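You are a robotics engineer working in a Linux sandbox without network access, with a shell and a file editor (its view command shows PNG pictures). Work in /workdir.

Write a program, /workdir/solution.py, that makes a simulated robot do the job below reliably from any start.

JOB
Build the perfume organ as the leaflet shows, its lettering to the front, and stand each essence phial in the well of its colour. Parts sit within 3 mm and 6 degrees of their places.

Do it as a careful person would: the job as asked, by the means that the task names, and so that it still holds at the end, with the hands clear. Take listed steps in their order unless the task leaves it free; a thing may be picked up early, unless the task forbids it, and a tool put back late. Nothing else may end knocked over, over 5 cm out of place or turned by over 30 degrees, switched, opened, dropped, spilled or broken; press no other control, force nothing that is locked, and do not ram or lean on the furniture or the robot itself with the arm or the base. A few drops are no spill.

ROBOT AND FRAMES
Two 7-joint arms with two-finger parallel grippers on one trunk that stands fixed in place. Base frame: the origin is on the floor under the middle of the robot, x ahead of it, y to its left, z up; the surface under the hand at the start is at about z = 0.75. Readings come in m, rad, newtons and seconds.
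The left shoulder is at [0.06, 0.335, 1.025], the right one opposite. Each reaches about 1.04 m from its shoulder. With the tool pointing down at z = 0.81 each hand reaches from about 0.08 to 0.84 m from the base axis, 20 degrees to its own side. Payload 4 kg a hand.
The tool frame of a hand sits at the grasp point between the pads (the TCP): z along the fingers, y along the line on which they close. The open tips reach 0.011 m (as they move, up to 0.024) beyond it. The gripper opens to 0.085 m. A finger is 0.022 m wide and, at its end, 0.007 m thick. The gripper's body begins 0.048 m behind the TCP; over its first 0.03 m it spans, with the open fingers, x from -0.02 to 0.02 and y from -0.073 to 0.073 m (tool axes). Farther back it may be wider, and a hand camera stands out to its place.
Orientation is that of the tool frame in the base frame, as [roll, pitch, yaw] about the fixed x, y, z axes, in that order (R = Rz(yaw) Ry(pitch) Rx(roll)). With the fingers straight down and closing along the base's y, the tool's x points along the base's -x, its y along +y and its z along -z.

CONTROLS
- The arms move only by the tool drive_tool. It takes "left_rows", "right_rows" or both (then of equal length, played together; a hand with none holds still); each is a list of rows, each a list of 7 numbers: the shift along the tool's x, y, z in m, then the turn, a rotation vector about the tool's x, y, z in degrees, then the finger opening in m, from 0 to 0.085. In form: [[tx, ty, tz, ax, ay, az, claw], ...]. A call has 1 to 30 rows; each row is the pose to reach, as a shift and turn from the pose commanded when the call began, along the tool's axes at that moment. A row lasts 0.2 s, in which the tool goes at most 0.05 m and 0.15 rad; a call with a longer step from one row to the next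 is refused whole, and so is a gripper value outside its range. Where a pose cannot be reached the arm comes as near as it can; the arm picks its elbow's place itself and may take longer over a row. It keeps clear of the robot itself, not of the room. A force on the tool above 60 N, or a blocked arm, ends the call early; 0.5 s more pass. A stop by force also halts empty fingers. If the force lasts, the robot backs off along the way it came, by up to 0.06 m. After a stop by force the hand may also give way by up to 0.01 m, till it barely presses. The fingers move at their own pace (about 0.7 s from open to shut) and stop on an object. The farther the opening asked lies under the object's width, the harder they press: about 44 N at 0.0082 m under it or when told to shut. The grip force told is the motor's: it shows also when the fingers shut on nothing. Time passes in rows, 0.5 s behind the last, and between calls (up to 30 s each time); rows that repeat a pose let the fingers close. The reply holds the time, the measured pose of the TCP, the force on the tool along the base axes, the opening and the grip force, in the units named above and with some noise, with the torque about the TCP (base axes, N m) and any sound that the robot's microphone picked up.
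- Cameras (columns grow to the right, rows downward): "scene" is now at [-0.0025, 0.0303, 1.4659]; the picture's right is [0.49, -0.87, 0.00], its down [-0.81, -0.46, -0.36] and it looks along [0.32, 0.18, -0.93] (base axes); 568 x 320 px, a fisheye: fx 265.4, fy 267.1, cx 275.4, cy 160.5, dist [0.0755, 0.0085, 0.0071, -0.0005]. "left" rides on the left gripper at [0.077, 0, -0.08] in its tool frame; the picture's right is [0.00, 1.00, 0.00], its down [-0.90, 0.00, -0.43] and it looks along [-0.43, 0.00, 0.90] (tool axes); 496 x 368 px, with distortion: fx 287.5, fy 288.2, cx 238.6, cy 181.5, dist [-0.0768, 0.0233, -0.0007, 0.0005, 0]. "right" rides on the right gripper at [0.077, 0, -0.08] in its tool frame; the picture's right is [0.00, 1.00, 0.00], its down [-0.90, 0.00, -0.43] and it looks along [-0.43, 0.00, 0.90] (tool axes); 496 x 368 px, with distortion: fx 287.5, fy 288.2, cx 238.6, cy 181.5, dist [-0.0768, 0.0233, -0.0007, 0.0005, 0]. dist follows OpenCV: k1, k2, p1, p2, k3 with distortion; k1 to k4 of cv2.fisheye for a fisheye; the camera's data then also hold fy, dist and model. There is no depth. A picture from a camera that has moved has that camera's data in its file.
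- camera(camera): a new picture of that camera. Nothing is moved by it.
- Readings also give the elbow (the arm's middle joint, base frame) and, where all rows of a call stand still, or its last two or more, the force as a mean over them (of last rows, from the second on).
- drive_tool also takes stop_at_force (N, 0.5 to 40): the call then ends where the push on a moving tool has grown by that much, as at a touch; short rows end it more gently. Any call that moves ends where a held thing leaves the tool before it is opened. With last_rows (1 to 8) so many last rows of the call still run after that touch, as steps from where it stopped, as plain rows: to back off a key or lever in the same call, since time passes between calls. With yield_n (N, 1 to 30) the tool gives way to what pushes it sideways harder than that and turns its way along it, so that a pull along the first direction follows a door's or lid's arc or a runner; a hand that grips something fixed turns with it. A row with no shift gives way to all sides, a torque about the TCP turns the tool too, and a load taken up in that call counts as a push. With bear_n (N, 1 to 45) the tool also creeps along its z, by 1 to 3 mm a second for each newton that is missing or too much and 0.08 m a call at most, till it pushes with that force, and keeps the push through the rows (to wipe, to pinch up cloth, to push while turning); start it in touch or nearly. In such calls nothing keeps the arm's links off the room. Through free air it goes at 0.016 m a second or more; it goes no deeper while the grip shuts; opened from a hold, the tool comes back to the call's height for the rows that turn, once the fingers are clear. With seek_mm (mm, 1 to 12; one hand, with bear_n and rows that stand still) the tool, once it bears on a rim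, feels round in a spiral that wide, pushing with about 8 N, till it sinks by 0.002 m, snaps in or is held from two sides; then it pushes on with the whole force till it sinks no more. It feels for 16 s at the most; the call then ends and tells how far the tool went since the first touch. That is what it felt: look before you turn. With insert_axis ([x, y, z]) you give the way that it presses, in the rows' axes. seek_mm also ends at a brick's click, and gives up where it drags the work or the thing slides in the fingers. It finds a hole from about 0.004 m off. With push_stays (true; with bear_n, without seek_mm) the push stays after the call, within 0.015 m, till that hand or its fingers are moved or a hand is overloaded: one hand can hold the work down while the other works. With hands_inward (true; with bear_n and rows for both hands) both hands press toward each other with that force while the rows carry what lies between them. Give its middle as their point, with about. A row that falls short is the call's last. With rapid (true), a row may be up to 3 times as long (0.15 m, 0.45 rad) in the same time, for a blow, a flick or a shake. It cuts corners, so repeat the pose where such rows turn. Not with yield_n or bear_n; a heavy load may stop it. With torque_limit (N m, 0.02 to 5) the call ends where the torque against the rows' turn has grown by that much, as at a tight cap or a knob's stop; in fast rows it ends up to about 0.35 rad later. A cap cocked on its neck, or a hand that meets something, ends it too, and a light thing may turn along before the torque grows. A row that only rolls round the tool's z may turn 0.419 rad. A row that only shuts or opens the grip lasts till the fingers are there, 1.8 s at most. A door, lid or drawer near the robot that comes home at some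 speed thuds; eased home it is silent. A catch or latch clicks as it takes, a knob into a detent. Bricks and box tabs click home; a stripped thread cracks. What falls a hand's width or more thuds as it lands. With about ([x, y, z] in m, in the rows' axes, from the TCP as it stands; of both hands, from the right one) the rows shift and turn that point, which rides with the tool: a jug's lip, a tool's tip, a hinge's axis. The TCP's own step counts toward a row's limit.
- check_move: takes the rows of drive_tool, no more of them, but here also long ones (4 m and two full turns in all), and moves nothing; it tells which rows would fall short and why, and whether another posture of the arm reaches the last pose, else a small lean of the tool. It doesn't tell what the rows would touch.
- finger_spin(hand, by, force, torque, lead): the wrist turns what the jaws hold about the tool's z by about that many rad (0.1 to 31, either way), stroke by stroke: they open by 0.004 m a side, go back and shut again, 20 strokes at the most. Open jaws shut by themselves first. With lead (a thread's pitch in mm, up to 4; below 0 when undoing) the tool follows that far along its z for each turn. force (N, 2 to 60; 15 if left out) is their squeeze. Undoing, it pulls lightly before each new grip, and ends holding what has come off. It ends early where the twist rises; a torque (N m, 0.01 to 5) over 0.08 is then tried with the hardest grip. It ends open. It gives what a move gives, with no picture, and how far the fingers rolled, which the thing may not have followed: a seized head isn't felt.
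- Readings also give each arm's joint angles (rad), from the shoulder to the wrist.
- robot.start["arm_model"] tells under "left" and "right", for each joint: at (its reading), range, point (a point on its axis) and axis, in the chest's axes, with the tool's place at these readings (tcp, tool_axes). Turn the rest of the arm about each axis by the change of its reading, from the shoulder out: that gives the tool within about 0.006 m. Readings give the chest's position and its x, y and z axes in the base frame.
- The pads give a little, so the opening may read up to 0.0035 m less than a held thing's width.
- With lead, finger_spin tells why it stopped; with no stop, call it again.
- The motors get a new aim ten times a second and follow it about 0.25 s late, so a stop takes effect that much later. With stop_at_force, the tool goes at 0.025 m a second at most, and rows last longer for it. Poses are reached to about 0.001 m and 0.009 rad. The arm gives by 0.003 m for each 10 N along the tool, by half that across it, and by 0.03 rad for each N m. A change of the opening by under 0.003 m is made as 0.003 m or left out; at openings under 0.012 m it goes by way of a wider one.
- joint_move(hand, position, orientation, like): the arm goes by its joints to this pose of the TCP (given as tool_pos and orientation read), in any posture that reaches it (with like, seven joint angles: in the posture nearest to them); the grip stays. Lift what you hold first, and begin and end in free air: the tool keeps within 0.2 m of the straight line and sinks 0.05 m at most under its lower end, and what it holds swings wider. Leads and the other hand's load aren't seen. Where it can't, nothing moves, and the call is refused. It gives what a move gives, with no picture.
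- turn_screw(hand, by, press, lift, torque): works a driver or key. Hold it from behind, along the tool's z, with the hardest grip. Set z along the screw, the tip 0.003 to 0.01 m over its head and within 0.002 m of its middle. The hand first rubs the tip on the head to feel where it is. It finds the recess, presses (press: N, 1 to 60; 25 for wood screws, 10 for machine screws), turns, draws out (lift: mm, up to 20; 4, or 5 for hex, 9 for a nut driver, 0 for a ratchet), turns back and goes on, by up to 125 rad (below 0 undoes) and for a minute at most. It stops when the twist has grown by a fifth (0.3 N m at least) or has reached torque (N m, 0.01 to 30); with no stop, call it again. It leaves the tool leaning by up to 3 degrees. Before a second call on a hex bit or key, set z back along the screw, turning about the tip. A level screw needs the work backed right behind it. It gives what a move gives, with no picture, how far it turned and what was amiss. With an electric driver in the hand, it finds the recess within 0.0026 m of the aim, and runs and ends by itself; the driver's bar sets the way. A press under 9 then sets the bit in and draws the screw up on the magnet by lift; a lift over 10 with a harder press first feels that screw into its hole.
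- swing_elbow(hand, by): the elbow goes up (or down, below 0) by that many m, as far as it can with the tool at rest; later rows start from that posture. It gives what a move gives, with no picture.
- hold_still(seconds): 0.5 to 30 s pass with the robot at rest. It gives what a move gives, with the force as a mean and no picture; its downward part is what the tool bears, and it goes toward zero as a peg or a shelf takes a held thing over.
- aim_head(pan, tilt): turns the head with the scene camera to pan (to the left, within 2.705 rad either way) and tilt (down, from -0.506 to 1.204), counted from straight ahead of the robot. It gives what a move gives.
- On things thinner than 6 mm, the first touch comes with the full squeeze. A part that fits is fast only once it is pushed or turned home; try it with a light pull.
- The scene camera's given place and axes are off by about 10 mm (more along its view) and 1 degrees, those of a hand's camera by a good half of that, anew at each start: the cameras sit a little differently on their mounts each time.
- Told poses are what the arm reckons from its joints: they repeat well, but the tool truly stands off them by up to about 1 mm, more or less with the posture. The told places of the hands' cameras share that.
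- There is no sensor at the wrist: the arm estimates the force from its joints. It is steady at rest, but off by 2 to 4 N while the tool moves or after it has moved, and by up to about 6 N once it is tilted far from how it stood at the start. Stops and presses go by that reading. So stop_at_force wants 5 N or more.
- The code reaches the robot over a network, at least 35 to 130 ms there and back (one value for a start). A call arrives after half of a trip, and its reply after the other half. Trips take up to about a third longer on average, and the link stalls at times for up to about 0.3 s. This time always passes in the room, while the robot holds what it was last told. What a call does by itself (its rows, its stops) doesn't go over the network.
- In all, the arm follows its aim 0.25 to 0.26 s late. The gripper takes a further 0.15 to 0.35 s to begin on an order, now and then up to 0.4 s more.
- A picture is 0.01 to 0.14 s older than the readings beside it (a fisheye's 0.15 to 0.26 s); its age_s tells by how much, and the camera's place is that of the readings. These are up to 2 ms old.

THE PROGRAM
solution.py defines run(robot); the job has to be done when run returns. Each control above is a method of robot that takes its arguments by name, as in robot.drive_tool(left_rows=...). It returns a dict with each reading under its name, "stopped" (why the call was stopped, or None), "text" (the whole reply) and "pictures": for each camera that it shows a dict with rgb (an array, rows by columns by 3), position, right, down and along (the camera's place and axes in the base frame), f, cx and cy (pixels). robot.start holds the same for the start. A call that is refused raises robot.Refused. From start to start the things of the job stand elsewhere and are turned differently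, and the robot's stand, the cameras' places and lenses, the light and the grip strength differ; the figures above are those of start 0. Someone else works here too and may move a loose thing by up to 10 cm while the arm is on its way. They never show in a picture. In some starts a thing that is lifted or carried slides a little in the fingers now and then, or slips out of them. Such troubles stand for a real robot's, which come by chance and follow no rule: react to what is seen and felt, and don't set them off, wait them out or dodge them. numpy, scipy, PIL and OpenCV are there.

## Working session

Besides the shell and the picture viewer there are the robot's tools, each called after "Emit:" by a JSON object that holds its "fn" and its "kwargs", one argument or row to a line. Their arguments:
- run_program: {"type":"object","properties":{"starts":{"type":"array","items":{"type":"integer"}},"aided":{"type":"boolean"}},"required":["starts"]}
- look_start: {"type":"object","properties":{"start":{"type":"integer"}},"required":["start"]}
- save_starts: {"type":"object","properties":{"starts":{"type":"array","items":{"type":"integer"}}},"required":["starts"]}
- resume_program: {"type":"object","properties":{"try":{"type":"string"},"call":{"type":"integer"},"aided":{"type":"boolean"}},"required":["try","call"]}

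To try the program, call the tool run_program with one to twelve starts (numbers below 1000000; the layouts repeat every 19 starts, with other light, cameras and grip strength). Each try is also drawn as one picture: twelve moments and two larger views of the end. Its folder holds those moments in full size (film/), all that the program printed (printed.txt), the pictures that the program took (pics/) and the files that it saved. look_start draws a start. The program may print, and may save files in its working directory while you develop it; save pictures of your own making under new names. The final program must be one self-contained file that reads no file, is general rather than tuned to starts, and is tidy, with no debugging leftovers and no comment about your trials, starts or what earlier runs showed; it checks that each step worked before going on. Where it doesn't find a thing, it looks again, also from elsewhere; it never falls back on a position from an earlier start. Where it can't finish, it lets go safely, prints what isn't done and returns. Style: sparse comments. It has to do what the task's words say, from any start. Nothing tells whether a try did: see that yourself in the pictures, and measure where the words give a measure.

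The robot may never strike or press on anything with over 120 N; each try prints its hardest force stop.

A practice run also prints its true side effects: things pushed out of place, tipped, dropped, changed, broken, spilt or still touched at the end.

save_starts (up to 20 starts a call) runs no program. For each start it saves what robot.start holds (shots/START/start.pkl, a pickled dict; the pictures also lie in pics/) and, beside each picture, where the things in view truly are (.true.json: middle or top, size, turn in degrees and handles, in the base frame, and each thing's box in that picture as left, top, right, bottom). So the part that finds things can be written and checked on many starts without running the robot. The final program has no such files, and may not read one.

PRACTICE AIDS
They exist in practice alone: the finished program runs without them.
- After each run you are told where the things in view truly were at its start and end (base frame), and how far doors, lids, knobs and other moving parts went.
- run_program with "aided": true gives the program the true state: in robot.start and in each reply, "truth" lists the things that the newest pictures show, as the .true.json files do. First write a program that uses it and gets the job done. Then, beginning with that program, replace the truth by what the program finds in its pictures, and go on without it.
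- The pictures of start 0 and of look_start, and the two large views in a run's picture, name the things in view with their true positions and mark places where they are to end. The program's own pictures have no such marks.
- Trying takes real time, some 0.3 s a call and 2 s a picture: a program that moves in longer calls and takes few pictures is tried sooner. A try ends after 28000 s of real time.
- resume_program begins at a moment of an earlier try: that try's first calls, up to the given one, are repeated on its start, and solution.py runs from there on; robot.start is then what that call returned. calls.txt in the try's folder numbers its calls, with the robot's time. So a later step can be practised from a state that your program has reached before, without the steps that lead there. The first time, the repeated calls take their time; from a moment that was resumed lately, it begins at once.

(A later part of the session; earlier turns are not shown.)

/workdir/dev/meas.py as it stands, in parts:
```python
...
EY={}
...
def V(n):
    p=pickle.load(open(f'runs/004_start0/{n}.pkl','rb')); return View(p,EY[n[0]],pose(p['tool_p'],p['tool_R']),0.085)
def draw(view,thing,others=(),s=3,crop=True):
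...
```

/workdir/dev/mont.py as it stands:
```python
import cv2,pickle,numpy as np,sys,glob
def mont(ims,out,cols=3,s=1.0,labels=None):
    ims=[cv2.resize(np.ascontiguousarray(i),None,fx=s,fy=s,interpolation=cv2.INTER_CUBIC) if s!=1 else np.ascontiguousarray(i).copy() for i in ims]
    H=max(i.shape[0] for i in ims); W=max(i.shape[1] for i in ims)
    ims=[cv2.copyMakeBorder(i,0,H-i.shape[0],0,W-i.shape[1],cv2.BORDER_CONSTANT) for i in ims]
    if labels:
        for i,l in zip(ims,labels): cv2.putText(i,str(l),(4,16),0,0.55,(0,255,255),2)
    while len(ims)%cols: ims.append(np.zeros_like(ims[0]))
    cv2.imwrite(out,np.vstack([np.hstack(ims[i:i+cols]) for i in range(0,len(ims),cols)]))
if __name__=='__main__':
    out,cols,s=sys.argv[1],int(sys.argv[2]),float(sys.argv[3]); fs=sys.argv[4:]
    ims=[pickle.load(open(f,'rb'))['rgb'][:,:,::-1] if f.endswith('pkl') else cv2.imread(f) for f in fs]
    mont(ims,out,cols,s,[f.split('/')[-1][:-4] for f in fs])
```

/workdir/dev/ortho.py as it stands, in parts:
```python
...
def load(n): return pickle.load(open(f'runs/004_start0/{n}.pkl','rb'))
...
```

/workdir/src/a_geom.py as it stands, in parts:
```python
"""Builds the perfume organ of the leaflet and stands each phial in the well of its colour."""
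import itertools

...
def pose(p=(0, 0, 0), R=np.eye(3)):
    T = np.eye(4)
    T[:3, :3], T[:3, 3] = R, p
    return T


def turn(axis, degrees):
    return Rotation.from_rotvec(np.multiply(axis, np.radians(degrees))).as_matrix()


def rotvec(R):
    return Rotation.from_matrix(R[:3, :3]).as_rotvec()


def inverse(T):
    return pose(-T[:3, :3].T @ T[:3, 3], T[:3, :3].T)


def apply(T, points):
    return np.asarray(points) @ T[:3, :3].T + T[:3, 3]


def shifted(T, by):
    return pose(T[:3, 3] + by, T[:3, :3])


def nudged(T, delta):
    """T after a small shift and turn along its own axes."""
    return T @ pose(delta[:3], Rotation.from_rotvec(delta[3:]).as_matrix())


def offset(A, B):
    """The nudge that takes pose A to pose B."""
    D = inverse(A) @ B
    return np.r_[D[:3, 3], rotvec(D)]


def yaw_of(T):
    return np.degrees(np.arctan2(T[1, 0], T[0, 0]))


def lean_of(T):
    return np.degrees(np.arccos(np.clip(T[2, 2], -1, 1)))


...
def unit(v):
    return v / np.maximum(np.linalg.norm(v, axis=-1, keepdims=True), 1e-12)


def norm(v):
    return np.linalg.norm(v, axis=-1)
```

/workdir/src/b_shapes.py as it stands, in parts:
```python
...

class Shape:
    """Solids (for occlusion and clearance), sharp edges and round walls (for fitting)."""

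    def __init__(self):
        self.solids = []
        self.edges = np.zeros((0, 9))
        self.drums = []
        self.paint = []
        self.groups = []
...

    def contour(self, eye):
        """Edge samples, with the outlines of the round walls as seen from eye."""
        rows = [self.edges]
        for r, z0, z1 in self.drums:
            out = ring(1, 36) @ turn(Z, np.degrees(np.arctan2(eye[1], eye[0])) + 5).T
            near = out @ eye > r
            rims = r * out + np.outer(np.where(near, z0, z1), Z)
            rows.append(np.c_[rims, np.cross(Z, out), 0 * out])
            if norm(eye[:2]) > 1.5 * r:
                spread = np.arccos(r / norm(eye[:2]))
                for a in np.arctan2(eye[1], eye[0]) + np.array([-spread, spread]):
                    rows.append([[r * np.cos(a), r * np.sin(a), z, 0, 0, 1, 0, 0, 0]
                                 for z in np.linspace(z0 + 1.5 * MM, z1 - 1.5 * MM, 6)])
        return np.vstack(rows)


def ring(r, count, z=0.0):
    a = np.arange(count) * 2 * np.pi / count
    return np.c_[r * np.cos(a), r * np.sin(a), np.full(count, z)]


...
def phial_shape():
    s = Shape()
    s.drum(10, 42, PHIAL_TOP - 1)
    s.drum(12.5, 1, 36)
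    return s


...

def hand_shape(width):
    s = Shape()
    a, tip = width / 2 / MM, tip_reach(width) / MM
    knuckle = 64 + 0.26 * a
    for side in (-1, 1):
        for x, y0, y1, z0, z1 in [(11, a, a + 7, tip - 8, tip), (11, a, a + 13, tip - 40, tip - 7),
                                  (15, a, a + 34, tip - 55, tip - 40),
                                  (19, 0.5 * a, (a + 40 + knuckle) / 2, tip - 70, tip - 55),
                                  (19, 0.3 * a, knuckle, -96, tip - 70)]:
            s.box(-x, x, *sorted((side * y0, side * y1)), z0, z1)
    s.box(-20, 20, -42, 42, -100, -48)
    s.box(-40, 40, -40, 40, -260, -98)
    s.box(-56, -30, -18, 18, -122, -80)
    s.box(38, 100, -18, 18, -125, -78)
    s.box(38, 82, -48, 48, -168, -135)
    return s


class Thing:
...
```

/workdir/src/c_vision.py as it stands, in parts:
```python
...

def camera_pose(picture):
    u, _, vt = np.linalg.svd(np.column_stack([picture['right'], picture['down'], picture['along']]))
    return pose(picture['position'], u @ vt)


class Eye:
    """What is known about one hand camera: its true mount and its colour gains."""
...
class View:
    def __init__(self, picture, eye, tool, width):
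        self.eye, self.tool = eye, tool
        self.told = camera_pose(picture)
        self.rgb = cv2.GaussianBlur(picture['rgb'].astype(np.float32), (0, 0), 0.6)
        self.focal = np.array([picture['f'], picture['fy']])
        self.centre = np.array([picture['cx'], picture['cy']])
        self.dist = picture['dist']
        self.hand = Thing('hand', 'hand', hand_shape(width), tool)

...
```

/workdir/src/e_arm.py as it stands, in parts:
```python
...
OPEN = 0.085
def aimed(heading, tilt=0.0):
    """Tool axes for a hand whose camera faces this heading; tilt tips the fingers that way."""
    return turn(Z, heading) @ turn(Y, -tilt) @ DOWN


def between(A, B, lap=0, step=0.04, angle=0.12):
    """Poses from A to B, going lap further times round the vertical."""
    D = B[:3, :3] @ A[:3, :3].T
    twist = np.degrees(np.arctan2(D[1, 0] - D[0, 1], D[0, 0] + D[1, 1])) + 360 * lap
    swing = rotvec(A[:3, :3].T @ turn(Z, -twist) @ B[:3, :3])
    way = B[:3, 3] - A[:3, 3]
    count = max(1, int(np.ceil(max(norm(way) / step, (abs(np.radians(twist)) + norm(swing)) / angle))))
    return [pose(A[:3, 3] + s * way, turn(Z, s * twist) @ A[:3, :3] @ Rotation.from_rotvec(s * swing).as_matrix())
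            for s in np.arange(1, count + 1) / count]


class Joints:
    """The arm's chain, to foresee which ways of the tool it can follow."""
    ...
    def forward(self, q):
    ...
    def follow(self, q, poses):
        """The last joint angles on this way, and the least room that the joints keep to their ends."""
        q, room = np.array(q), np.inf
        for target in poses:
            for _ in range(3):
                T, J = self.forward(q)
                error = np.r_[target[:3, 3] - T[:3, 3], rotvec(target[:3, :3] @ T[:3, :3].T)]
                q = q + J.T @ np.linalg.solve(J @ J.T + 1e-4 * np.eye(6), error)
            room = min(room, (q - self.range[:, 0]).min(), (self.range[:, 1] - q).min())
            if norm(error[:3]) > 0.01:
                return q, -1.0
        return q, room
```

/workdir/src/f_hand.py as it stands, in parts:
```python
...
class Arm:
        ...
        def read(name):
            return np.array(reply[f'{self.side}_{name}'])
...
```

```bash
cd /workdir && python3 - <<'E'
import pickle,glob
exec(''.join(open(f'/workdir/src/{n}.py').read() for n in ('a_geom','b_shapes','c_vision')))
np.set_printoptions(precision=2,suppress=True,linewidth=150)
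a=np.arcsin(0.4302)
M=pose([.077,0,-.08],np.column_stack([[0,1,0],[-np.cos(a),0,-np.sin(a)],[-np.sin(a),0,np.cos(a)]]))
for f in sorted(glob.glob('runs/004_start0/[rl]*.pkl')):
    p=pickle.load(open(f,'rb'))
    T=pose(p['tool_p'],p['tool_R']); C=camera_pose(p); P=T@M
    print(f[-7:],T[:3,3],round(yaw_of(T)),round(180-lean_of(T)),(C[:3,3]-P[:3,3])*1000,rotvec(C[:3,:3]@P[:3,:3].T)*1000)
E
```

```text
l00.pkl [0.42 0.38 1.  ] -180 0 [ 0.1   0.89 -0.8 ] [-0.51 -0.33 -1.42]
l01.pkl [0.44 0.39 0.9 ] 180 0 [-0.    0.62 -0.7 ] [ 0.42 -0.78  0.01]
l02.pkl [0.44 0.45 0.84] 180 0 [ 0.2  0.8 -0.8] [-0.6  -0.33 -0.3 ]
l03.pkl [0.44 0.33 0.84] -180 0 [-0.2   0.81 -0.9 ] [-0.94 -0.24 -1.27]
l04.pkl [0.3  0.36 0.88] 180 0 [ 0.1   0.74 -0.78] [-1.49 -0.23  0.1 ]
l05.pkl [0.42 0.39 0.9 ] -90 0 [-0.21  0.9  -0.7 ] [-0.25 -0.4  -1.11]
l06.pkl [0.42 0.39 0.95] 0 0 [-0.08  0.73 -0.91] [-1.1   1.13 -1.43]
l07.pkl [0.42 0.39 0.95] 0 25 [-0.23  0.45 -0.53] [-0.07 -0.71 -0.1 ]
l08.pkl [0.42 0.39 0.95] 90 0 [-0.32  0.74 -0.75] [-0.66  0.03 -0.2 ]
l09.pkl [0.5  0.33 0.88] 90 0 [ 0.11  0.66 -0.65] [-0.25  0.86 -0.52]
l10.pkl [0.5  0.3  0.95] 0 0 [ 0.14  0.71 -0.35] [ 0.09  0.79 -1.3 ]
l11.pkl [0.5  0.2  0.88] -90 0 [ 0.04  0.8  -0.88] [-0.18 -0.7  -0.59]
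l12.pkl [0.52 0.25 0.9 ] -180 0 [-0.36  0.9  -0.55] [ 0.3   0.32 -2.08]
l13.pkl [0.47 0.25 0.85] 180 25 [-0.04  0.95 -0.71] [-0.16 -0.09 -1.24]
l14.pkl [0.42 0.21 0.84] -180 0 [-0.06  0.51 -0.85] [-0.61 -1.12 -1.08]
l15.pkl [0.42 0.1  1.  ] -180 0 [-0.16  0.74 -0.87] [-0.82 -0.28 -1.54]
r00.pkl [ 0.38 -0.18  1.  ] -180 0 [ 0.16  0.36 -0.15] [-0.18 -0.43  0.13]
r01.pkl [ 0.34 -0.18  0.9 ] 180 0 [ 0.08  0.11 -0.41] [ 1.47  1.67 -0.25]
r02.pkl [ 0.33 -0.12  0.87] -180 0 [-0.04  0.5  -0.05] [ 0.01 -0.57 -1.13]
r03.pkl [ 0.36 -0.16  0.9 ] -90 0 [ 0.14  0.14 -0.35] [ 0.99 -0.11 -0.18]
r04.pkl [ 0.36 -0.18  1.  ] -91 0 [ 0.3   0.96 -0.23] [-0.67 -1.12 -0.6 ]
r05.pkl [ 0.36 -0.18  1.  ] -77 0 [-0.01  0.64 -0.23] [-1.16  0.13 -1.62]
r06.pkl [ 0.36 -0.18  1.  ] -77 0 [ 0.02  0.99 -0.23] [-1.13 -0.05 -2.16]
r07.pkl [ 0.35 -0.18  1.  ] -76 1 [ 0.07  0.54 -0.06] [-0.04 -0.72 -1.41]
r08.pkl [ 0.35 -0.18  1.  ] -75 1 [0.3  0.37 0.04] [-0.26 -0.47 -1.42]
r09.pkl [ 0.35 -0.18  1.  ] -75 1 [-0.19  0.33 -0.16] [ 0.   -0.22 -0.45]
r10.pkl [ 0.35 -0.18  0.99] -74 1 [ 0.32  0.32 -0.17] [ 0.41  0.74 -0.64]
r11.pkl [ 0.35 -0.17  0.99] -74 1 [-0.15  0.45 -0.27] [ 0.86  0.73 -1.57]
r12.pkl [ 0.35 -0.17  0.99] -73 1 [-0.    0.6  -0.02] [-0.36  0.68 -0.09]
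r13.pkl [ 0.35 -0.17  0.99] -72 2 [ 0.05  0.79 -0.21] [ 0.02  0.21 -0.84]
r14.pkl [0.42 0.   0.84] -90 0 [-0.07  0.86 -0.35] [-1.32  0.6  -0.65]
r15.pkl [0.4  0.1  0.95] -90 0 [0.08 0.5  0.  ] [-0.22 -0.84 -0.68]
r16.pkl [0.3  0.1  0.83] -150 0 [ 0.11  0.5  -0.05] [ 0.34 -0.42 -1.36]
r17.pkl [0.42 0.   0.84] -180 0 [ 0.26  0.69 -0.25] [ 0.58  0.11 -1.4 ]
r18.pkl [0.42 0.1  1.  ] 180 0 [0.16 0.78 0.05] [ 0.48  0.66 -0.91]
r19.pkl [ 0.52 -0.03  0.87] 180 10 [ 0.24  0.41 -0.23] [ 0.07 -0.82 -0.28]
r20.pkl [ 0.48 -0.04  0.83] -180 25 [0.04 0.42 0.1 ] [ 0.67  0.06 -1.26]
r21.pkl [ 0.42 -0.1   0.95] -180 0 [0.1  0.52 0.02] [ 0.24  0.75 -1.32]
r22.pkl [ 0.4  -0.22  0.92] -180 35 [ 0.08  0.74 -0.09] [ 0.57 -0.27 -1.47]
r23.pkl [ 0.39 -0.22  0.92] 180 36 [0.48 0.3  0.09] [-0.21 -0.48 -0.86]
r24.pkl [ 0.42 -0.23  0.99] 180 15 [0.28 0.32 0.05] [-0.35  0.59 -0.19]
r25.pkl [ 0.42 -0.25  1.05] -180 0 [ 0.46  0.36 -0.06] [-1.42  0.81 -1.52]
```

```bash
cd /workdir && cat > /tmp/t.py <<'E'
exec(open('dev/meas.py').read())
np.set_printoptions(precision=2,suppress=True,linewidth=150)
a=np.arcsin(0.4302)
M=pose([.077,0,-.08],np.column_stack([[0,1,0],[-np.cos(a),0,-np.sin(a)],[-np.sin(a),0,np.cos(a)]]))
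ph=Thing('p','phial',phial_shape())
for mode in (0,1):
  out=[]
  for n in range(4,14):
    v=V('r%02d'%n)
    if mode: v.told=v.tool@M
    r=[]
    for p in ([.361,-.153],[.361,-.212],[.419,-.212],[.419,-.153],[.303,-.094]):
        ph.T=pose([*p,.759]); q=fit(ph,[v],[],[.01,.01,1e-5,1e-5,1e-5,1e-5]); r.append(ph.T[:2,3]*1000-np.array(p)*1000)
    out.append(np.mean(r,0))
  out=np.array(out); print(out.T, out.std(0))
E
python3 /tmp/t.py
```

```text
[[ 0.49  0.42  0.43  0.24  0.44  0.23  0.42  0.17  0.34  0.24]
 [ 0.26 -0.01  0.18 -0.11 -0.06  0.13 -0.02 -0.05  0.29  0.19]] [0.1  0.14]
[[-0.17  0.29  0.2  -0.14 -0.1   0.33  0.27  0.4   0.5   0.19]
 [-0.39 -0.22 -0.38 -0.6  -0.35 -0.14 -0.44 -0.69 -0.19 -0.55]] [0.23 0.17]
```

```bash
cd /workdir && python3 - <<'E'
import re
p='src/b_shapes.py'; s=open(p).read()
s=s.replace('''    def contour(self, eye):''','''    @functools.cached_property
    def skin(self):
        """Points over the surfaces of the solids."""
        parts = []
        for lo, hi, is_round in self.solids:
            axes = [np.linspace(a, b, int((b - a) / 0.005) + 2) for a, b in zip(lo, hi)]
            if is_round:
                parts += [ring(hi[0], 16, z) for z in axes[2]] + [ring(hi[0] / 2, 6, hi[2])]
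            else:
                for k in range(3):
                    face = [axis[[0, -1]] if i == k else axis for i, axis in enumerate(axes)]
                    parts.append(np.stack(np.meshgrid(*face), -1).reshape(-1, 3))
        return np.vstack(parts)

    @functools.cached_property
    def corners(self):
        return np.array([c for lo, hi, _ in self.solids for c in itertools.product(*zip(lo, hi))])

    def distance(self, points):
        """How near the points come to the solids (below zero: inside), up to a finger's length."""
        lo, hi = self.corners.min(0) - FAR, self.corners.max(0) + FAR
        points = points[((points > lo) & (points < hi)).all(1)]
        least = FAR
        for lo, hi, is_round in self.solids if len(points) else ():
            out = np.maximum(lo - points, points - hi)
            if is_round:
                out = np.c_[norm(points[:, :2]) - hi[0], out[:, 2]]
            least = min(least, (norm(np.maximum(out, 0)) + np.minimum(out.max(1), 0)).min())
        return least

    def contour(self, eye):''')
s=s.replace('''class Shape:''','''FAR = 0.04


class Shape:''')
s=s.replace('''def hand_shape(width):
    s = Shape()''','''@functools.lru_cache(maxsize=64)
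def hand_shape(width):
    s = Shape()''')
open(p,'w').write(s)
p='src/a_geom.py'; s=open(p).read()
s=s.replace("import itertools","import functools\nimport itertools")
open(p,'w').write(s)
E
cat > src/f_hand.py <<'E'


class Trouble(Exception):
    """A step did not go as planned."""


class Arm:
    def __init__(self, robot, side):
        self.robot, self.side, self.sign = robot, side, 1 if side == 'left' else -1
        start = robot.start
        self.joints = Joints(start['arm_model'][side], pose(start['chest position'], np.transpose(start['chest axes'])))
        self.eye = Eye()
        self.slant = np.zeros(6)        # how the camera's told pose differs from the tool's readings
        self.note(start)
        self.aim, self.doubt, self.claw = self.told, 0.3, OPEN     # the pose last commanded, as far as known
        self.held, self.grip, self.looks = None, None, 0

    def note(self, reply):
        def read(name):
            return np.array(reply[f'{self.side}_{name}'])
        self.told = pose(read('tool_pos'), Rotation.from_euler('xyz', read('orientation')).as_matrix())
        self.T = moved(self.told, self.slant)
        self.q, self.force, self.width = read('joint angles'), read('contact_force'), float(read('width'))

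    def play(self, poses, claw=None, **options):
        """Drives through the poses; returns why the arm stopped early, if it did."""
        self.claw = self.claw if claw is None else float(np.clip(claw, 0, OPEN))
        for first in range(0, len(poses), 24):
            part = [moved(T, -self.slant) for T in poses[first:first + 24]]
            rows = [[*d[:3], *np.degrees(d[3:]), self.claw] for d in (offset(self.aim, T) for T in part)]
            reply = self.robot.drive_tool(**{f'{self.side}_rows': np.array(rows).tolist()}, **options)
            self.note(reply)
            miss = offset(part[-1], self.told)
            if reply['stopped'] or norm(miss[:3]) > 0.006 or norm(miss[3:]) > 0.04:
                self.aim, self.doubt = self.told, 3.0
                return reply['stopped'] or 'fell short'
            share = self.doubt / (self.doubt + 1) * (norm(self.force) < 6)
            self.aim, self.doubt = nudged(part[-1], share * miss), (1 - share) * self.doubt + 0.003
        return None

    @property
    def goal(self):
        return moved(self.aim, self.slant)

    def line(self, T, claw=None, step=0.04, **options):
        return self.play(between(self.goal, T, step=step), claw, **options)

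    def fingers(self, claw):
        self.play([self.goal], claw)

    def look(self):
        reply = self.robot.camera(camera=self.side)
        self.note(reply)
        view = View(reply['pictures'][self.side], self.eye, self.width)
        self.looks += 1
        self.slant += change(self.T, view.tool) / min(self.looks, 5)
        self.T = view.tool
        return view

    def follow(self, q, corners):
        """A way through the corner poses that the joints can follow, with their last angles."""
        way = []
        for A, B in zip(corners, corners[1:]):
            for lap in (0, 1, -1) if norm(rotvec(inverse(A) @ B)) > 0.1 else (0,):
                part = between(A, B, lap)
                end, room = self.joints.follow(q, part)
                if room > 0.06:
                    break
            else:
                return None, q
            way, q = way + part, end
        return way, q
E
python3 - <<'E'
p='/workdir/src/a_geom.py'; s=open(p).read()
s=s.replace('''def yaw_of(T):''','''def moved(T, delta):
    """T after a small shift and turn along the base axes."""
    return pose(T[:3, 3] + delta[:3], Rotation.from_rotvec(delta[3:]).as_matrix() @ T[:3, :3])


def change(A, B):
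    """The move that takes pose A to pose B."""
    return np.r_[B[:3, 3] - A[:3, 3], rotvec(B[:3, :3] @ A[:3, :3].T)]


def yaw_of(T):''')
open(p,'w').write(s)
p='/workdir/src/c_vision.py'; s=open(p).read()
s=s.replace('''def camera_pose(picture):''','''MOUNT = pose([0.077, 0, -0.08], turn(Y, -25.48) @ turn(Z, 90))      # a hand camera in its tool's frame


def camera_pose(picture):''')
s=s.replace('''    def __init__(self, picture, eye, tool, width):
        self.eye, self.tool = eye, tool
        self.told = camera_pose(picture)
''','''    def __init__(self, picture, eye, width):
        self.eye, self.told = eye, camera_pose(picture)
        self.tool = self.told @ inverse(MOUNT)
''')
s=s.replace("hand_shape(width), tool)","hand_shape(width), self.tool)")
open(p,'w').write(s)
p='/workdir/src/e_arm.py'; s=open(p).read()
s=s.replace('''def between(''','''def watching(point, distance, R):
    """The tool pose with axes R whose camera has the point in the middle of its picture."""
    return pose(point - R @ apply(MOUNT, distance * Z), R)


def between(''')
s=s.replace('''                error = np.r_[target[:3, 3] - T[:3, 3], rotvec(target[:3, :3] @ T[:3, :3].T)]
''','''                error = change(T, target)
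''')
s=s.replace('''            if norm(error[:3]) > 0.01:
''','''            if norm(error[:3]) > 0.002 or room < 0:
''')
open(p,'w').write(s)
p='/workdir/dev/meas.py'; s=open(p).read()
s=s.replace("View(p,EY[n[0]],pose(p['tool_p'],p['tool_R']),0.085)","View(p,EY[n[0]],0.085)")
open(p,'w').write(s)
E
cat > dev/collect.py <<'E'

import pickle
def run(robot):
    np.set_printoptions(precision=2,suppress=True,linewidth=150)
    arms=[Arm(robot,'right'),Arm(robot,'left')]
    log=[]
    truth={t['name']+str(i):t for i,t in enumerate(robot.start['truth'])}
    def go(arm,T,top=None):
        A=arm.goal
        for h in ([top] if top else [0]):
            c=[A]+([shifted(A,Z*(h-A[2,3]))] if A[2,3]<h-.005 else [])+([shifted(T,Z*(h-T[2,3]))] if T[2,3]<h-.005 else [])+[T]
            way,q=arm.follow(arm.q,c)
            if way is None: return False
        r=arm.play(way)
        if r or abs(q-arm.q).max()>.15: print(arm.side,'go',r,q,arm.q)
        return True
    def shot(arm,tag):
        rep=robot.camera(camera=arm.side); arm.note(rep)
        for i,t in enumerate(rep['truth']): truth[t['name']+str(round(t['centre'][0],2))]=t
        p=dict(rep['pictures'][arm.side]); p['rgb']=cv2.imencode('.png',p['rgb'])[1]
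        log.append(dict(tag=tag,side=arm.side,pic=p,told=arm.told,q=arm.q,width=arm.width))
    park=lambda a: pose([.42,.56*a.sign,1.12],aimed(180))
    for a in arms: print(go(a,park(a),1.10),a.q)
    b=[t for t in truth.values() if t['name']=='organ base'][0]; c=np.array([*b['centre'][:2],0.78])
    for a in arms:
        for y,x,tilt in zip(*[{'right':(-.22,-.22,.02,.02),'left':(.40,.40,.16,.16)}[a.side],(.40,.52,.52,.40),(-20,-45,-45,-20)]):
            R=aimed(180,tilt)
            if not go(a,pose([x,y,1.21]-R@MOUNT[:3,3],R)): print('no survey',x,y)
            shot(a,'survey')
        for d,tag in ((.38,'high'),(.21,'close')):
            hs=(170,270,60,120) if tag=='high' else (60,130,200,270)
            for h in hs:
                for tilt in ((0,-25,20,35) if tag=='high' else (0,-20,15,30)):
                    T=watching(c,d,aimed(h*a.sign,tilt))
                    if tilt>0 and abs(h-180)<70: continue
                    if tag=='high' and T[2,3]<1.03: T=watching(c,d*(1.04-.70)/(T[2,3]-.70),aimed(h*a.sign,tilt))
                    if go(a,T): shot(a,tag); break
                else: print('no view',a.side,tag,h)
        go(a,shifted(a.goal,Z*.08)); print(go(a,park(a),1.06) or go(a,park(a)),a.q)
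    pickle.dump(dict(log=log,truth=truth),open('survey.pkl','wb'))
E
cat > dev/mk.sh <<'E'
#!/bin/bash
# usage: mk.sh [extra files]  -> solution.py
cd /workdir; cat src/*.py "$@" > solution.py; python3 -c "import ast;ast.parse(open('solution.py').read())"
E
chmod +x dev/mk.sh; dev/mk.sh dev/collect.py; python3 -c "
import solution as s,numpy as np; print(np.round(s.MOUNT,4))"
```

```text
[[ 0.     -0.9027 -0.4302  0.077 ]
 [ 1.      0.      0.      0.    ]
 [ 0.     -0.4302  0.9027 -0.08  ]
 [ 0.      0.      0.      1.    ]]
```

Emit:
{"fn": "run_program", "kwargs": {
  "starts": [19,22,30,33],
  "aided": true
}}

```text
start 19: the program crashed; ended at 17 s after 6 calls; force stops 0; side effects: none; picture: runs/006_start19/film.png
truly, at the start (base frame, m): organ base middle [0.388, 0.1, 0.77], turned -90.0 degrees; stepped cheek middle [0.476, -0.218, 0.845], turned -180.0 degrees; stepped cheek middle [0.528, -0.218, 0.845], turned -180.0 degrees; green tier middle [0.379, 0.39, 0.767], turned -90.0 degrees; brown essence phial middle [0.361, -0.272, 0.788], turned -69.0 degrees; black essence phial middle [0.303, -0.213, 0.788], turned -134.0 degrees; teal essence phial middle [0.419, -0.154, 0.788], turned -43.0 degrees; grey essence phial middle [0.361, -0.095, 0.788], turned -108.0 degrees; pink tier middle [0.455, 0.39, 0.767], turned -90.0 degrees; red essence phial middle [0.303, -0.095, 0.788], turned -160.0 degrees; purple essence phial middle [0.419, -0.272, 0.788], turned -17.0 degrees; pink essence phial middle [0.361, -0.154, 0.788], turned -95.0 degrees; blue essence phial middle [0.313, -0.26, 0.788], turned 116.0 degrees; cream tier middle [0.239, 0.363, 0.764], turned -91.0 degrees; yellow essence phial middle [0.419, -0.213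, 0.788], turned -30.0 degrees; green essence phial middle [0.361, -0.213, 0.788], turned -82.0 degrees
truly, at the end (base frame, m): organ base middle [0.388, 0.1, 0.77], turned -90.0 degrees; stepped cheek middle [0.476, -0.218, 0.845], turned -180.0 degrees; stepped cheek middle [0.528, -0.218, 0.845], turned -180.0 degrees; green tier middle [0.379, 0.39, 0.767], turned -90.0 degrees; brown essence phial middle [0.361, -0.272, 0.788], turned -69.0 degrees; black essence phial middle [0.303, -0.213, 0.788], turned -134.0 degrees; teal essence phial middle [0.419, -0.154, 0.788], turned -43.0 degrees; grey essence phial middle [0.361, -0.095, 0.788], turned -108.0 degrees; pink tier middle [0.455, 0.39, 0.767], turned -90.0 degrees; red essence phial middle [0.303, -0.095, 0.788], turned -160.0 degrees; purple essence phial middle [0.419, -0.272, 0.788], turned -17.0 degrees; pink essence phial middle [0.361, -0.154, 0.788], turned -95.0 degrees; blue essence phial middle [0.313, -0.26, 0.788], turned 116.0 degrees; cream tier middle [0.239, 0.363, 0.764], turned -91.0 degrees; yellow essence phial middle [0.419, -0.213, 0.788], turned -30.0 degrees; green essence phial middle [0.361, -0.213, 0.788], turned -82.0 degrees
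True [-1.02  0.34 -0.68  1.28  0.21  1.59  0.38]
True [-0.6   0.27 -0.03  1.3   0.01  1.57  0.56]
Traceback (most recent call last):
  File "solution.py", line 594, in run
    shot(a,'survey')
    ~~~~^^^^^^^^^^^^
  File "solution.py", line 583, in shot
    rep=robot.camera(camera=arm.side); arm.note(rep)
                                       ~~~~~~~~^^^^^
  File "solution.py", line 514, in note
    self.told = pose(read('tool_pos'), Rotation.from_euler('xyz', read('orientation')).as_matrix())
                     ~~~~^^^^^^^^^^^^
  File "solution.py", line 513, in read
    return np.array(reply[f'{self.side}_{name}'])
                    ~~~~~^^^^^^^^^^^^^^^^^^^^^^^
KeyError: 'right_tool_pos'

start 22: the program crashed; ended at 16 s after 6 calls; force stops 0; side effects: none; picture: runs/006_start22/film.png
truly, at the start (base frame, m): organ base middle [0.574, 0.036, 0.77], turned -2.0 degrees; stepped cheek middle [0.619, -0.277, 0.845], turned 180.0 degrees; stepped cheek middle [0.671, -0.277, 0.845], turned 180.0 degrees; green tier middle [0.524, 0.331, 0.767], turned -90.0 degrees; brown essence phial middle [0.504, -0.331, 0.788], turned -69.0 degrees; black essence phial middle [0.446, -0.272, 0.788], turned -134.0 degrees; teal essence phial middle [0.563, -0.213, 0.788], turned -43.0 degrees; grey essence phial middle [0.505, -0.154, 0.788], turned -108.0 degrees; pink tier middle [0.6, 0.331, 0.767], turned -90.0 degrees; red essence phial middle [0.447, -0.154, 0.788], turned -160.0 degrees; purple essence phial middle [0.562, -0.331, 0.788], turned -17.0 degrees; pink essence phial middle [0.505, -0.213, 0.788], turned -95.0 degrees; blue essence phial middle [0.446, -0.331, 0.788], turned -121.0 degrees; cream tier middle [0.448, 0.331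, 0.767], turned -90.0 degrees; yellow essence phial middle [0.578, -0.288, 0.788], turned -81.0 degrees; green essence phial middle [0.504, -0.272, 0.788], turned -82.0 degrees
truly, at the end (base frame, m): organ base middle [0.574, 0.036, 0.77], turned -2.0 degrees; stepped cheek middle [0.619, -0.277, 0.845], turned 180.0 degrees; stepped cheek middle [0.671, -0.277, 0.845], turned 180.0 degrees; green tier middle [0.524, 0.331, 0.767], turned -90.0 degrees; brown essence phial middle [0.504, -0.331, 0.788], turned -69.0 degrees; black essence phial middle [0.446, -0.272, 0.788], turned -134.0 degrees; teal essence phial middle [0.563, -0.213, 0.788], turned -43.0 degrees; grey essence phial middle [0.505, -0.154, 0.788], turned -108.0 degrees; pink tier middle [0.6, 0.331, 0.767], turned -90.0 degrees; red essence phial middle [0.447, -0.154, 0.788], turned -160.0 degrees; purple essence phial middle [0.562, -0.331, 0.788], turned -17.0 degrees; pink essence phial middle [0.505, -0.213, 0.788], turned -95.0 degrees; blue essence phial middle [0.446, -0.331, 0.788], turned -121.0 degrees; cream tier middle [0.448, 0.331, 0.767], turned -90.0 degrees; yellow essence phial middle [0.578, -0.288, 0.788], turned -81.0 degrees; green essence phial middle [0.504, -0.272, 0.788], turned -82.0 degrees
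True [-1.01  0.34 -0.65  1.29  0.2   1.58  0.39]
True [-0.52  0.27  0.07  1.3  -0.02  1.57  0.59]
Traceback (most recent call last):
  File "solution.py", line 594, in run
    shot(a,'survey')
    ~~~~^^^^^^^^^^^^
  File "solution.py", line 583, in shot
    rep=robot.camera(camera=arm.side); arm.note(rep)
                                       ~~~~~~~~^^^^^
  File "solution.py", line 514, in note
    self.told = pose(read('tool_pos'), Rotation.from_euler('xyz', read('orientation')).as_matrix())
                     ~~~~^^^^^^^^^^^^
  File "solution.py", line 513, in read
    return np.array(reply[f'{self.side}_{name}'])
                    ~~~~~^^^^^^^^^^^^^^^^^^^^^^^
KeyError: 'right_tool_pos'

start 30: the program crashed; ended at 17 s after 6 calls; force stops 0; side effects: none; picture: runs/006_start30/film.png
truly, at the start (base frame, m): organ base middle [0.408, 0.011, 0.77], turned 175.0 degrees; stepped cheek middle [0.526, -0.318, 0.845], turned -180.0 degrees; stepped cheek middle [0.578, -0.318, 0.845], turned -180.0 degrees; green tier middle [0.429, 0.29, 0.767], turned -90.0 degrees; brown essence phial middle [0.399, -0.389, 0.788], turned 4.0 degrees; black essence phial middle [0.335, -0.313, 0.788], turned -164.0 degrees; teal essence phial middle [0.469, -0.254, 0.788], turned -43.0 degrees; grey essence phial middle [0.411, -0.195, 0.788], turned -108.0 degrees; pink tier middle [0.505, 0.29, 0.767], turned -90.0 degrees; red essence phial middle [0.353, -0.195, 0.788], turned -160.0 degrees; purple essence phial middle [0.466, -0.383, 0.788], turned 88.0 degrees; pink essence phial middle [0.411, -0.254, 0.788], turned -95.0 degrees; blue essence phial middle [0.353, -0.372, 0.788], turned -121.0 degrees; cream tier middle [0.353, 0.29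, 0.767], turned -90.0 degrees; yellow essence phial middle [0.463, -0.332, 0.788], turned -162.0 degrees; green essence phial middle [0.411, -0.313, 0.788], turned -82.0 degrees
truly, at the end (base frame, m): organ base middle [0.408, 0.011, 0.77], turned 175.0 degrees; stepped cheek middle [0.526, -0.318, 0.845], turned -180.0 degrees; stepped cheek middle [0.578, -0.318, 0.845], turned -180.0 degrees; green tier middle [0.429, 0.29, 0.767], turned -90.0 degrees; brown essence phial middle [0.399, -0.389, 0.788], turned 4.0 degrees; black essence phial middle [0.335, -0.313, 0.788], turned -164.0 degrees; teal essence phial middle [0.469, -0.254, 0.788], turned -43.0 degrees; grey essence phial middle [0.411, -0.195, 0.788], turned -108.0 degrees; pink tier middle [0.505, 0.29, 0.767], turned -90.0 degrees; red essence phial middle [0.353, -0.195, 0.788], turned -160.0 degrees; purple essence phial middle [0.466, -0.383, 0.788], turned 88.0 degrees; pink essence phial middle [0.411, -0.254, 0.788], turned -95.0 degrees; blue essence phial middle [0.353, -0.372, 0.788], turned -121.0 degrees; cream tier middle [0.353, 0.29, 0.767], turned -90.0 degrees; yellow essence phial middle [0.463, -0.332, 0.788], turned -162.0 degrees; green essence phial middle [0.411, -0.313, 0.788], turned -82.0 degrees
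True [-1.02  0.34 -0.67  1.28  0.21  1.59  0.38]
True [-0.36  0.27  0.31  1.31 -0.08  1.57  0.65]
Traceback (most recent call last):
  File "solution.py", line 594, in run
    shot(a,'survey')
    ~~~~^^^^^^^^^^^^
  File "solution.py", line 583, in shot
    rep=robot.camera(camera=arm.side); arm.note(rep)
                                       ~~~~~~~~^^^^^
  File "solution.py", line 514, in note
    self.told = pose(read('tool_pos'), Rotation.from_euler('xyz', read('orientation')).as_matrix())
                     ~~~~^^^^^^^^^^^^
  File "solution.py", line 513, in read
    return np.array(reply[f'{self.side}_{name}'])
                    ~~~~~^^^^^^^^^^^^^^^^^^^^^^^
KeyError: 'right_tool_pos'

start 33: the program crashed; ended at 17 s after 6 calls; force stops 0; side effects: none; picture: runs/006_start33/film.png
truly, at the start (base frame, m): organ base middle [0.538, 0.15, 0.77], turned -90.0 degrees; stepped cheek middle [0.626, -0.168, 0.845], turned 180.0 degrees; stepped cheek middle [0.678, -0.168, 0.845], turned 180.0 degrees; green tier middle [0.529, 0.44, 0.767], turned -90.0 degrees; brown essence phial middle [0.524, -0.235, 0.788], turned -79.0 degrees; black essence phial middle [0.453, -0.163, 0.788], turned -134.0 degrees; teal essence phial middle [0.56, -0.095, 0.788], turned -38.0 degrees; grey essence phial middle [0.511, -0.045, 0.788], turned -108.0 degrees; pink tier middle [0.607, 0.504, 0.767], turned -88.0 degrees; red essence phial middle [0.453, -0.045, 0.788], turned -160.0 degrees; purple essence phial middle [0.569, -0.222, 0.788], turned -17.0 degrees; pink essence phial middle [0.511, -0.104, 0.788], turned -95.0 degrees; blue essence phial middle [0.441, -0.218, 0.788], turned -64.0 degrees; cream tier middle [0.453, 0.44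, 0.767], turned -90.0 degrees; yellow essence phial middle [0.569, -0.163, 0.788], turned -30.0 degrees; green essence phial middle [0.511, -0.163, 0.788], turned -82.0 degrees
truly, at the end (base frame, m): organ base middle [0.538, 0.15, 0.77], turned -90.0 degrees; stepped cheek middle [0.626, -0.168, 0.845], turned 180.0 degrees; stepped cheek middle [0.678, -0.168, 0.845], turned 180.0 degrees; green tier middle [0.529, 0.44, 0.767], turned -90.0 degrees; brown essence phial middle [0.524, -0.235, 0.788], turned -79.0 degrees; black essence phial middle [0.453, -0.163, 0.788], turned -134.0 degrees; teal essence phial middle [0.56, -0.095, 0.788], turned -38.0 degrees; grey essence phial middle [0.511, -0.045, 0.788], turned -108.0 degrees; pink tier middle [0.607, 0.504, 0.767], turned -88.0 degrees; red essence phial middle [0.453, -0.045, 0.788], turned -160.0 degrees; purple essence phial middle [0.569, -0.222, 0.788], turned -17.0 degrees; pink essence phial middle [0.511, -0.104, 0.788], turned -95.0 degrees; blue essence phial middle [0.441, -0.218, 0.788], turned -64.0 degrees; cream tier middle [0.453, 0.44, 0.767], turned -90.0 degrees; yellow essence phial middle [0.569, -0.163, 0.788], turned -30.0 degrees; green essence phial middle [0.511, -0.163, 0.788], turned -82.0 degrees
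True [-0.44  0.27  0.19  1.31 -0.05  1.57  0.62]
True [-0.42  0.27  0.21  1.3  -0.06  1.57  0.62]
Traceback (most recent call last):
  File "solution.py", line 594, in run
    shot(a,'survey')
    ~~~~^^^^^^^^^^^^
  File "solution.py", line 583, in shot
    rep=robot.camera(camera=arm.side); arm.note(rep)
                                       ~~~~~~~~^^^^^
  File "solution.py", line 514, in note
    self.told = pose(read('tool_pos'), Rotation.from_euler('xyz', read('orientation')).as_matrix())
                     ~~~~^^^^^^^^^^^^
  File "solution.py", line 513, in read
    return np.array(reply[f'{self.side}_{name}'])
                    ~~~~~^^^^^^^^^^^^^^^^^^^^^^^
KeyError: 'right_tool_pos'
```

```bash
cd /workdir && python3 - <<'E'
p='src/f_hand.py'; s=open(p).read()
s=s.replace('''        reply = self.robot.camera(camera=self.side)
        self.note(reply)
        view = View(reply['pictures'][self.side], self.eye, self.width)
''','''        view = View(self.robot.camera(camera=self.side)['pictures'][self.side], self.eye, self.width)
''')
open(p,'w').write(s)
p='dev/collect.py'; s=open(p).read()
s=s.replace("rep=robot.camera(camera=arm.side); arm.note(rep)","t0=arm.told; rep=robot.camera(camera=arm.side); arm.note(robot.hold_still(seconds=.5))")
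s=s.replace("told=arm.told,","told=arm.told,told0=t0,").replace("rep['truth']","rep.get('truth',[])")
s=s.replace("print(go(a,park(a),1.10),a.q)","go(a,park(a),1.10)").replace("print(go(a,park(a),1.06) or go(a,park(a)),a.q)","go(a,park(a),1.06) or go(a,park(a)); print(a.q)")
open(p,'w').write(s)
E
dev/mk.sh dev/collect.py; rm -rf runs/006*
```

```text
(no output)
```

Emit:
{"fn": "run_program", "kwargs": {
  "starts": [19,22],
  "aided": true
}}

```text
start 19: the program ran to its end; ended at 95 s after 80 calls; force stops 0; side effects: none; picture: runs/007_start19/film.png
truly, at the start (base frame, m): organ base middle [0.388, 0.1, 0.77], turned -90.0 degrees; stepped cheek middle [0.476, -0.218, 0.845], turned -180.0 degrees; stepped cheek middle [0.528, -0.218, 0.845], turned -180.0 degrees; green tier middle [0.379, 0.39, 0.767], turned -90.0 degrees; brown essence phial middle [0.361, -0.272, 0.788], turned -69.0 degrees; black essence phial middle [0.303, -0.213, 0.788], turned -134.0 degrees; teal essence phial middle [0.419, -0.154, 0.788], turned -43.0 degrees; grey essence phial middle [0.361, -0.095, 0.788], turned -108.0 degrees; pink tier middle [0.455, 0.39, 0.767], turned -90.0 degrees; red essence phial middle [0.303, -0.095, 0.788], turned -160.0 degrees; purple essence phial middle [0.419, -0.272, 0.788], turned -17.0 degrees; pink essence phial middle [0.361, -0.154, 0.788], turned -95.0 degrees; blue essence phial middle [0.313, -0.26, 0.788], turned 116.0 degrees; cream tier middle [0.239, 0.363, 0.764], turned -91.0 degrees; yellow essence phial middle [0.419, -0.213, 0.788], turned -30.0 degrees; green essence phial middle [0.361, -0.213, 0.788], turned -82.0 degrees
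truly, at the end (base frame, m): organ base middle [0.388, 0.1, 0.77], turned -90.0 degrees; stepped cheek middle [0.476, -0.218, 0.845], turned -180.0 degrees; stepped cheek middle [0.528, -0.218, 0.845], turned -180.0 degrees; green tier middle [0.379, 0.39, 0.767], turned -90.0 degrees; teal essence phial middle [0.419, -0.154, 0.788], turned -43.0 degrees; pink tier middle [0.455, 0.39, 0.767], turned -90.0 degrees; cream tier middle [0.239, 0.363, 0.764], turned -91.0 degrees; yellow essence phial middle [0.419, -0.213, 0.788], turned -30.0 degrees; orange essence phial middle [0.419, -0.095, 0.788], turned -56.0 degrees; name crest middle [0.537, 0.291, 0.782], turned -85.0 degrees; strip holder middle [0.618, -0.059, 0.782], turned 89.0 degrees; organ kit board middle [0.408, 0.1, 0.759], turned -90.0 degrees; organ leaflet middle [0.728, 0.302, 0.883], turned -81.0 degrees
right go None [-1.39 -0.8  -1.53  1.58 -0.66  0.82 -0.2 ] [-1.42 -0.65 -1.76  1.57 -0.3   0.72 -0.48]
[-1.68 -0.9  -1.8   1.28 -0.87  1.57 -1.82]
left go fell short [-0.5   0.12 -1.2   1.94  0.95  0.71 -1.27] [-0.54  0.09 -1.18  1.96  0.89  0.65 -1.19]
left go fell short [-0.51 -0.25 -0.93  1.82 -0.06  1.15 -0.42] [-0.65 -0.02 -1.2   1.93  0.55  0.67 -0.9 ]
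left go fell short [-0.06  0.66 -1.14  1.31  0.59  1.53 -0.83] [-0.64 -0.02 -1.2   1.93  0.53  0.68 -0.88]
left go fell short [-0.38  0.25 -0.98  1.7   0.22  1.31 -2.22] [-0.64 -0.02 -1.2   1.93  0.53  0.68 -0.88]
left go fell short [ 0.12  0.46 -1.07  1.53  0.41  1.4   0.88] [-0.64 -0.02 -1.2   1.93  0.53  0.68 -0.88]
left go fell short [ 0.09  0.66 -1.15  1.31  0.6   1.53 -0.12] [-0.64 -0.02 -1.2   1.93  0.53  0.68 -0.88]
left go fell short [-0.01  0.62 -0.98  1.87  0.62  0.99  0.85] [-0.64 -0.02 -1.2   1.93  0.53  0.68 -0.88]
left go fell short [-0.06  0.69 -1.06  1.83  0.7   1.05 -0.41] [-0.64 -0.02 -1.2   1.93  0.53  0.68 -0.88]
left go fell short [-0.09  0.67 -1.05  1.85  0.68  1.03 -1.58] [-0.64 -0.02 -1.2   1.93  0.53  0.68 -0.88]
left go fell short [-0.02  0.56 -0.86  1.9   0.52  0.93 -2.67] [-0.64 -0.02 -1.2   1.93  0.53  0.68 -0.88]
left go fell short [-0.62 -0.12 -1.05  1.71  0.24  0.88 -0.56] [-0.64 -0.02 -1.2   1.93  0.53  0.68 -0.88]
left go None [-0.87  0.3  -0.43  1.29  0.12  1.58  0.46] [-0.7   0.28 -0.19  1.3   0.05  1.57  0.53]
[-0.7   0.28 -0.19  1.3   0.05  1.57  0.53]

start 22: the program ran to its end; ended at 97 s after 76 calls; force stops 0; side effects: none; picture: runs/007_start22/film.png
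truly, at the start (base frame, m): organ base middle [0.574, 0.036, 0.77], turned -2.0 degrees; stepped cheek middle [0.619, -0.277, 0.845], turned 180.0 degrees; stepped cheek middle [0.671, -0.277, 0.845], turned 180.0 degrees; green tier middle [0.524, 0.331, 0.767], turned -90.0 degrees; brown essence phial middle [0.504, -0.331, 0.788], turned -69.0 degrees; black essence phial middle [0.446, -0.272, 0.788], turned -134.0 degrees; teal essence phial middle [0.563, -0.213, 0.788], turned -43.0 degrees; grey essence phial middle [0.505, -0.154, 0.788], turned -108.0 degrees; pink tier middle [0.6, 0.331, 0.767], turned -90.0 degrees; red essence phial middle [0.447, -0.154, 0.788], turned -160.0 degrees; purple essence phial middle [0.562, -0.331, 0.788], turned -17.0 degrees; pink essence phial middle [0.505, -0.213, 0.788], turned -95.0 degrees; blue essence phial middle [0.446, -0.331, 0.788], turned -121.0 degrees; cream tier middle [0.448, 0.331, 0.767], turned -90.0 degrees; yellow essence phial middle [0.578, -0.288, 0.788], turned -81.0 degrees; green essence phial middle [0.504, -0.272, 0.788], turned -82.0 degrees
truly, at the end (base frame, m): organ base middle [0.574, 0.036, 0.77], turned -2.0 degrees; stepped cheek middle [0.619, -0.277, 0.845], turned 180.0 degrees; stepped cheek middle [0.671, -0.277, 0.845], turned 180.0 degrees; green tier middle [0.524, 0.331, 0.767], turned -90.0 degrees; brown essence phial middle [0.504, -0.331, 0.788], turned -69.0 degrees; black essence phial middle [0.446, -0.272, 0.788], turned -134.0 degrees; teal essence phial middle [0.563, -0.213, 0.788], turned -43.0 degrees; grey essence phial middle [0.505, -0.154, 0.788], turned -108.0 degrees; pink tier middle [0.6, 0.331, 0.767], turned -90.0 degrees; red essence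 phial middle [0.447, -0.154, 0.788], turned -160.0 degrees; purple essence phial middle [0.562, -0.331, 0.788], turned -17.0 degrees; pink essence phial middle [0.505, -0.213, 0.788], turned -95.0 degrees; blue essence phial middle [0.446, -0.331, 0.788], turned -121.0 degrees; cream tier middle [0.448, 0.331, 0.767], turned -90.0 degrees; yellow essence phial middle [0.578, -0.288, 0.788], turned -81.0 degrees; green essence phial middle [0.504, -0.272, 0.788], turned -82.0 degrees
right go None [-1.39 -0.77 -1.56  1.58 -0.6   0.8  -0.24] [-1.42 -0.65 -1.75  1.58 -0.33  0.72 -0.45]
[-2.21 -1.03 -1.91  0.82 -0.95  1.72 -1.73]
left go None [-0.34  0.08 -0.99  1.94  0.89  0.67 -1.21] [-1.3  -0.25 -1.61  1.94  0.1   0.46 -0.49]
no view left high 170
left go fell short [-2.33 -0.78 -2.59  0.76 -0.38  1.67  1.65] [-2.32 -0.83 -1.91  0.99 -0.79  1.74 -1.33]
left go fell short [-2.4  -0.45 -2.44  1.44 -0.69  1.15  1.15] [-2.32 -0.83 -1.91  0.99 -0.79  1.74 -1.33]
left go fell short [-2.42 -0.83 -2.67  1.15 -0.36  1.23  1.83] [-2.32 -0.83 -1.91  0.99 -0.79  1.74 -1.33]
left go fell short [-2.34 -0.92 -2.41  1.08 -0.58  1.33  0.73] [-2.32 -0.83 -1.91  0.99 -0.79  1.74 -1.33]
left go fell short [-2.28 -0.98 -2.17  1.1  -0.77  1.41 -0.37] [-2.32 -0.83 -1.91  0.99 -0.79  1.74 -1.33]
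left go fell short [-2.2  -1.04 -1.95  1.17 -0.93  1.47 -1.48] [-2.32 -0.83 -1.91  0.99 -0.79  1.74 -1.33]
left go fell short [-2.43 -0.79 -1.93  0.7  -0.8   1.96 -1.44] [-2.34 -0.81 -1.9   0.91 -0.79  1.81 -1.36]
[-2.34 -0.81 -1.9   0.91 -0.79  1.81 -1.36]
```

```bash
cd /workdir && cat > /tmp/t.py <<'E'
import pickle
from solution import *
np.set_printoptions(precision=2,suppress=True,linewidth=150)
s=pickle.load(open(f'shots/0/start.pkl','rb'))
chest=pose(s['chest position'],np.array(s['chest axes']).T)
J=Joints(s['arm_model']['right'],chest); sign=-1
def pts(q):
    turns = Rotation.from_rotvec(J.axes * (q - J.zero)[:, None]).as_matrix(); T=np.eye(4); P=[]
    for R,p in zip(turns,J.points): P.append(apply(T,p)); T=T@pose(p-R@p,R)
    return np.array(P)
def swivel(q):
    P=pts(q); a=unit(P[5]-P[1]); out=sign*unit(np.cross(Z,a)); up=sign*np.cross(a,out); e=P[3]-P[1]
    return np.degrees(np.arctan2(e@out,e@up))
def reset(q,T,want=25):
    for i in range(30):
        F,Jm=J.forward(q); g=np.array([(swivel(q+1e-4*e)-swivel(q))/1e-4 for e in np.eye(7)])
        q=q+np.linalg.solve(np.vstack([Jm,g]),np.r_[change(F,T),np.clip(want-swivel(q),-8,8)])
    return q
print(swivel(J.zero))
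q=J.zero; T=J.forward(q)[0]
def go(q,A,B):
    for lap in (0,1,-1):
        e,r=J.follow(q,between(A,B,lap))
        if r>.05: return e
rng=np.random.default_rng(0)
for trial in range(3):
  q=reset(J.zero,J.forward(J.zero)[0]); T=J.forward(q)[0]; out=[]
  for i in range(24):
    B=pose([rng.uniform(.3,.42),rng.uniform(-.27,-.1),.9] if i%2==0 else [rng.uniform(.35,.45),rng.uniform(0,.18),.98],aimed(rng.uniform(-280,10) if i%2==0 else 0))
    e=go(q,T,B)
    if e is None: out.append('x'); continue
    q,T=e,B; out.append(int(swivel(q)))
  print(out)
E
python3 /tmp/t.py
```

```text
28.761080332111206
[3, 56, 36, 58, 48, 55, 20, 56, 26, 59, 54, 58, 7, 59, 48, 59, 27, 58, 33, 60, 54, 57, 42, 58]
[4, 55, 52, 52, 17, 56, 51, 55, 20, 55, 48, 54, 2, 55, 50, 54, 33, 53, 44, 51, 28, 52, 3, 50]
[23, 34, 1, 32, 17, 35, 11, 37, 20, 35, 21, 40, 0, 34, -2, 33, 5, 39, 17, 39, 3, 40, 31, 42]
```

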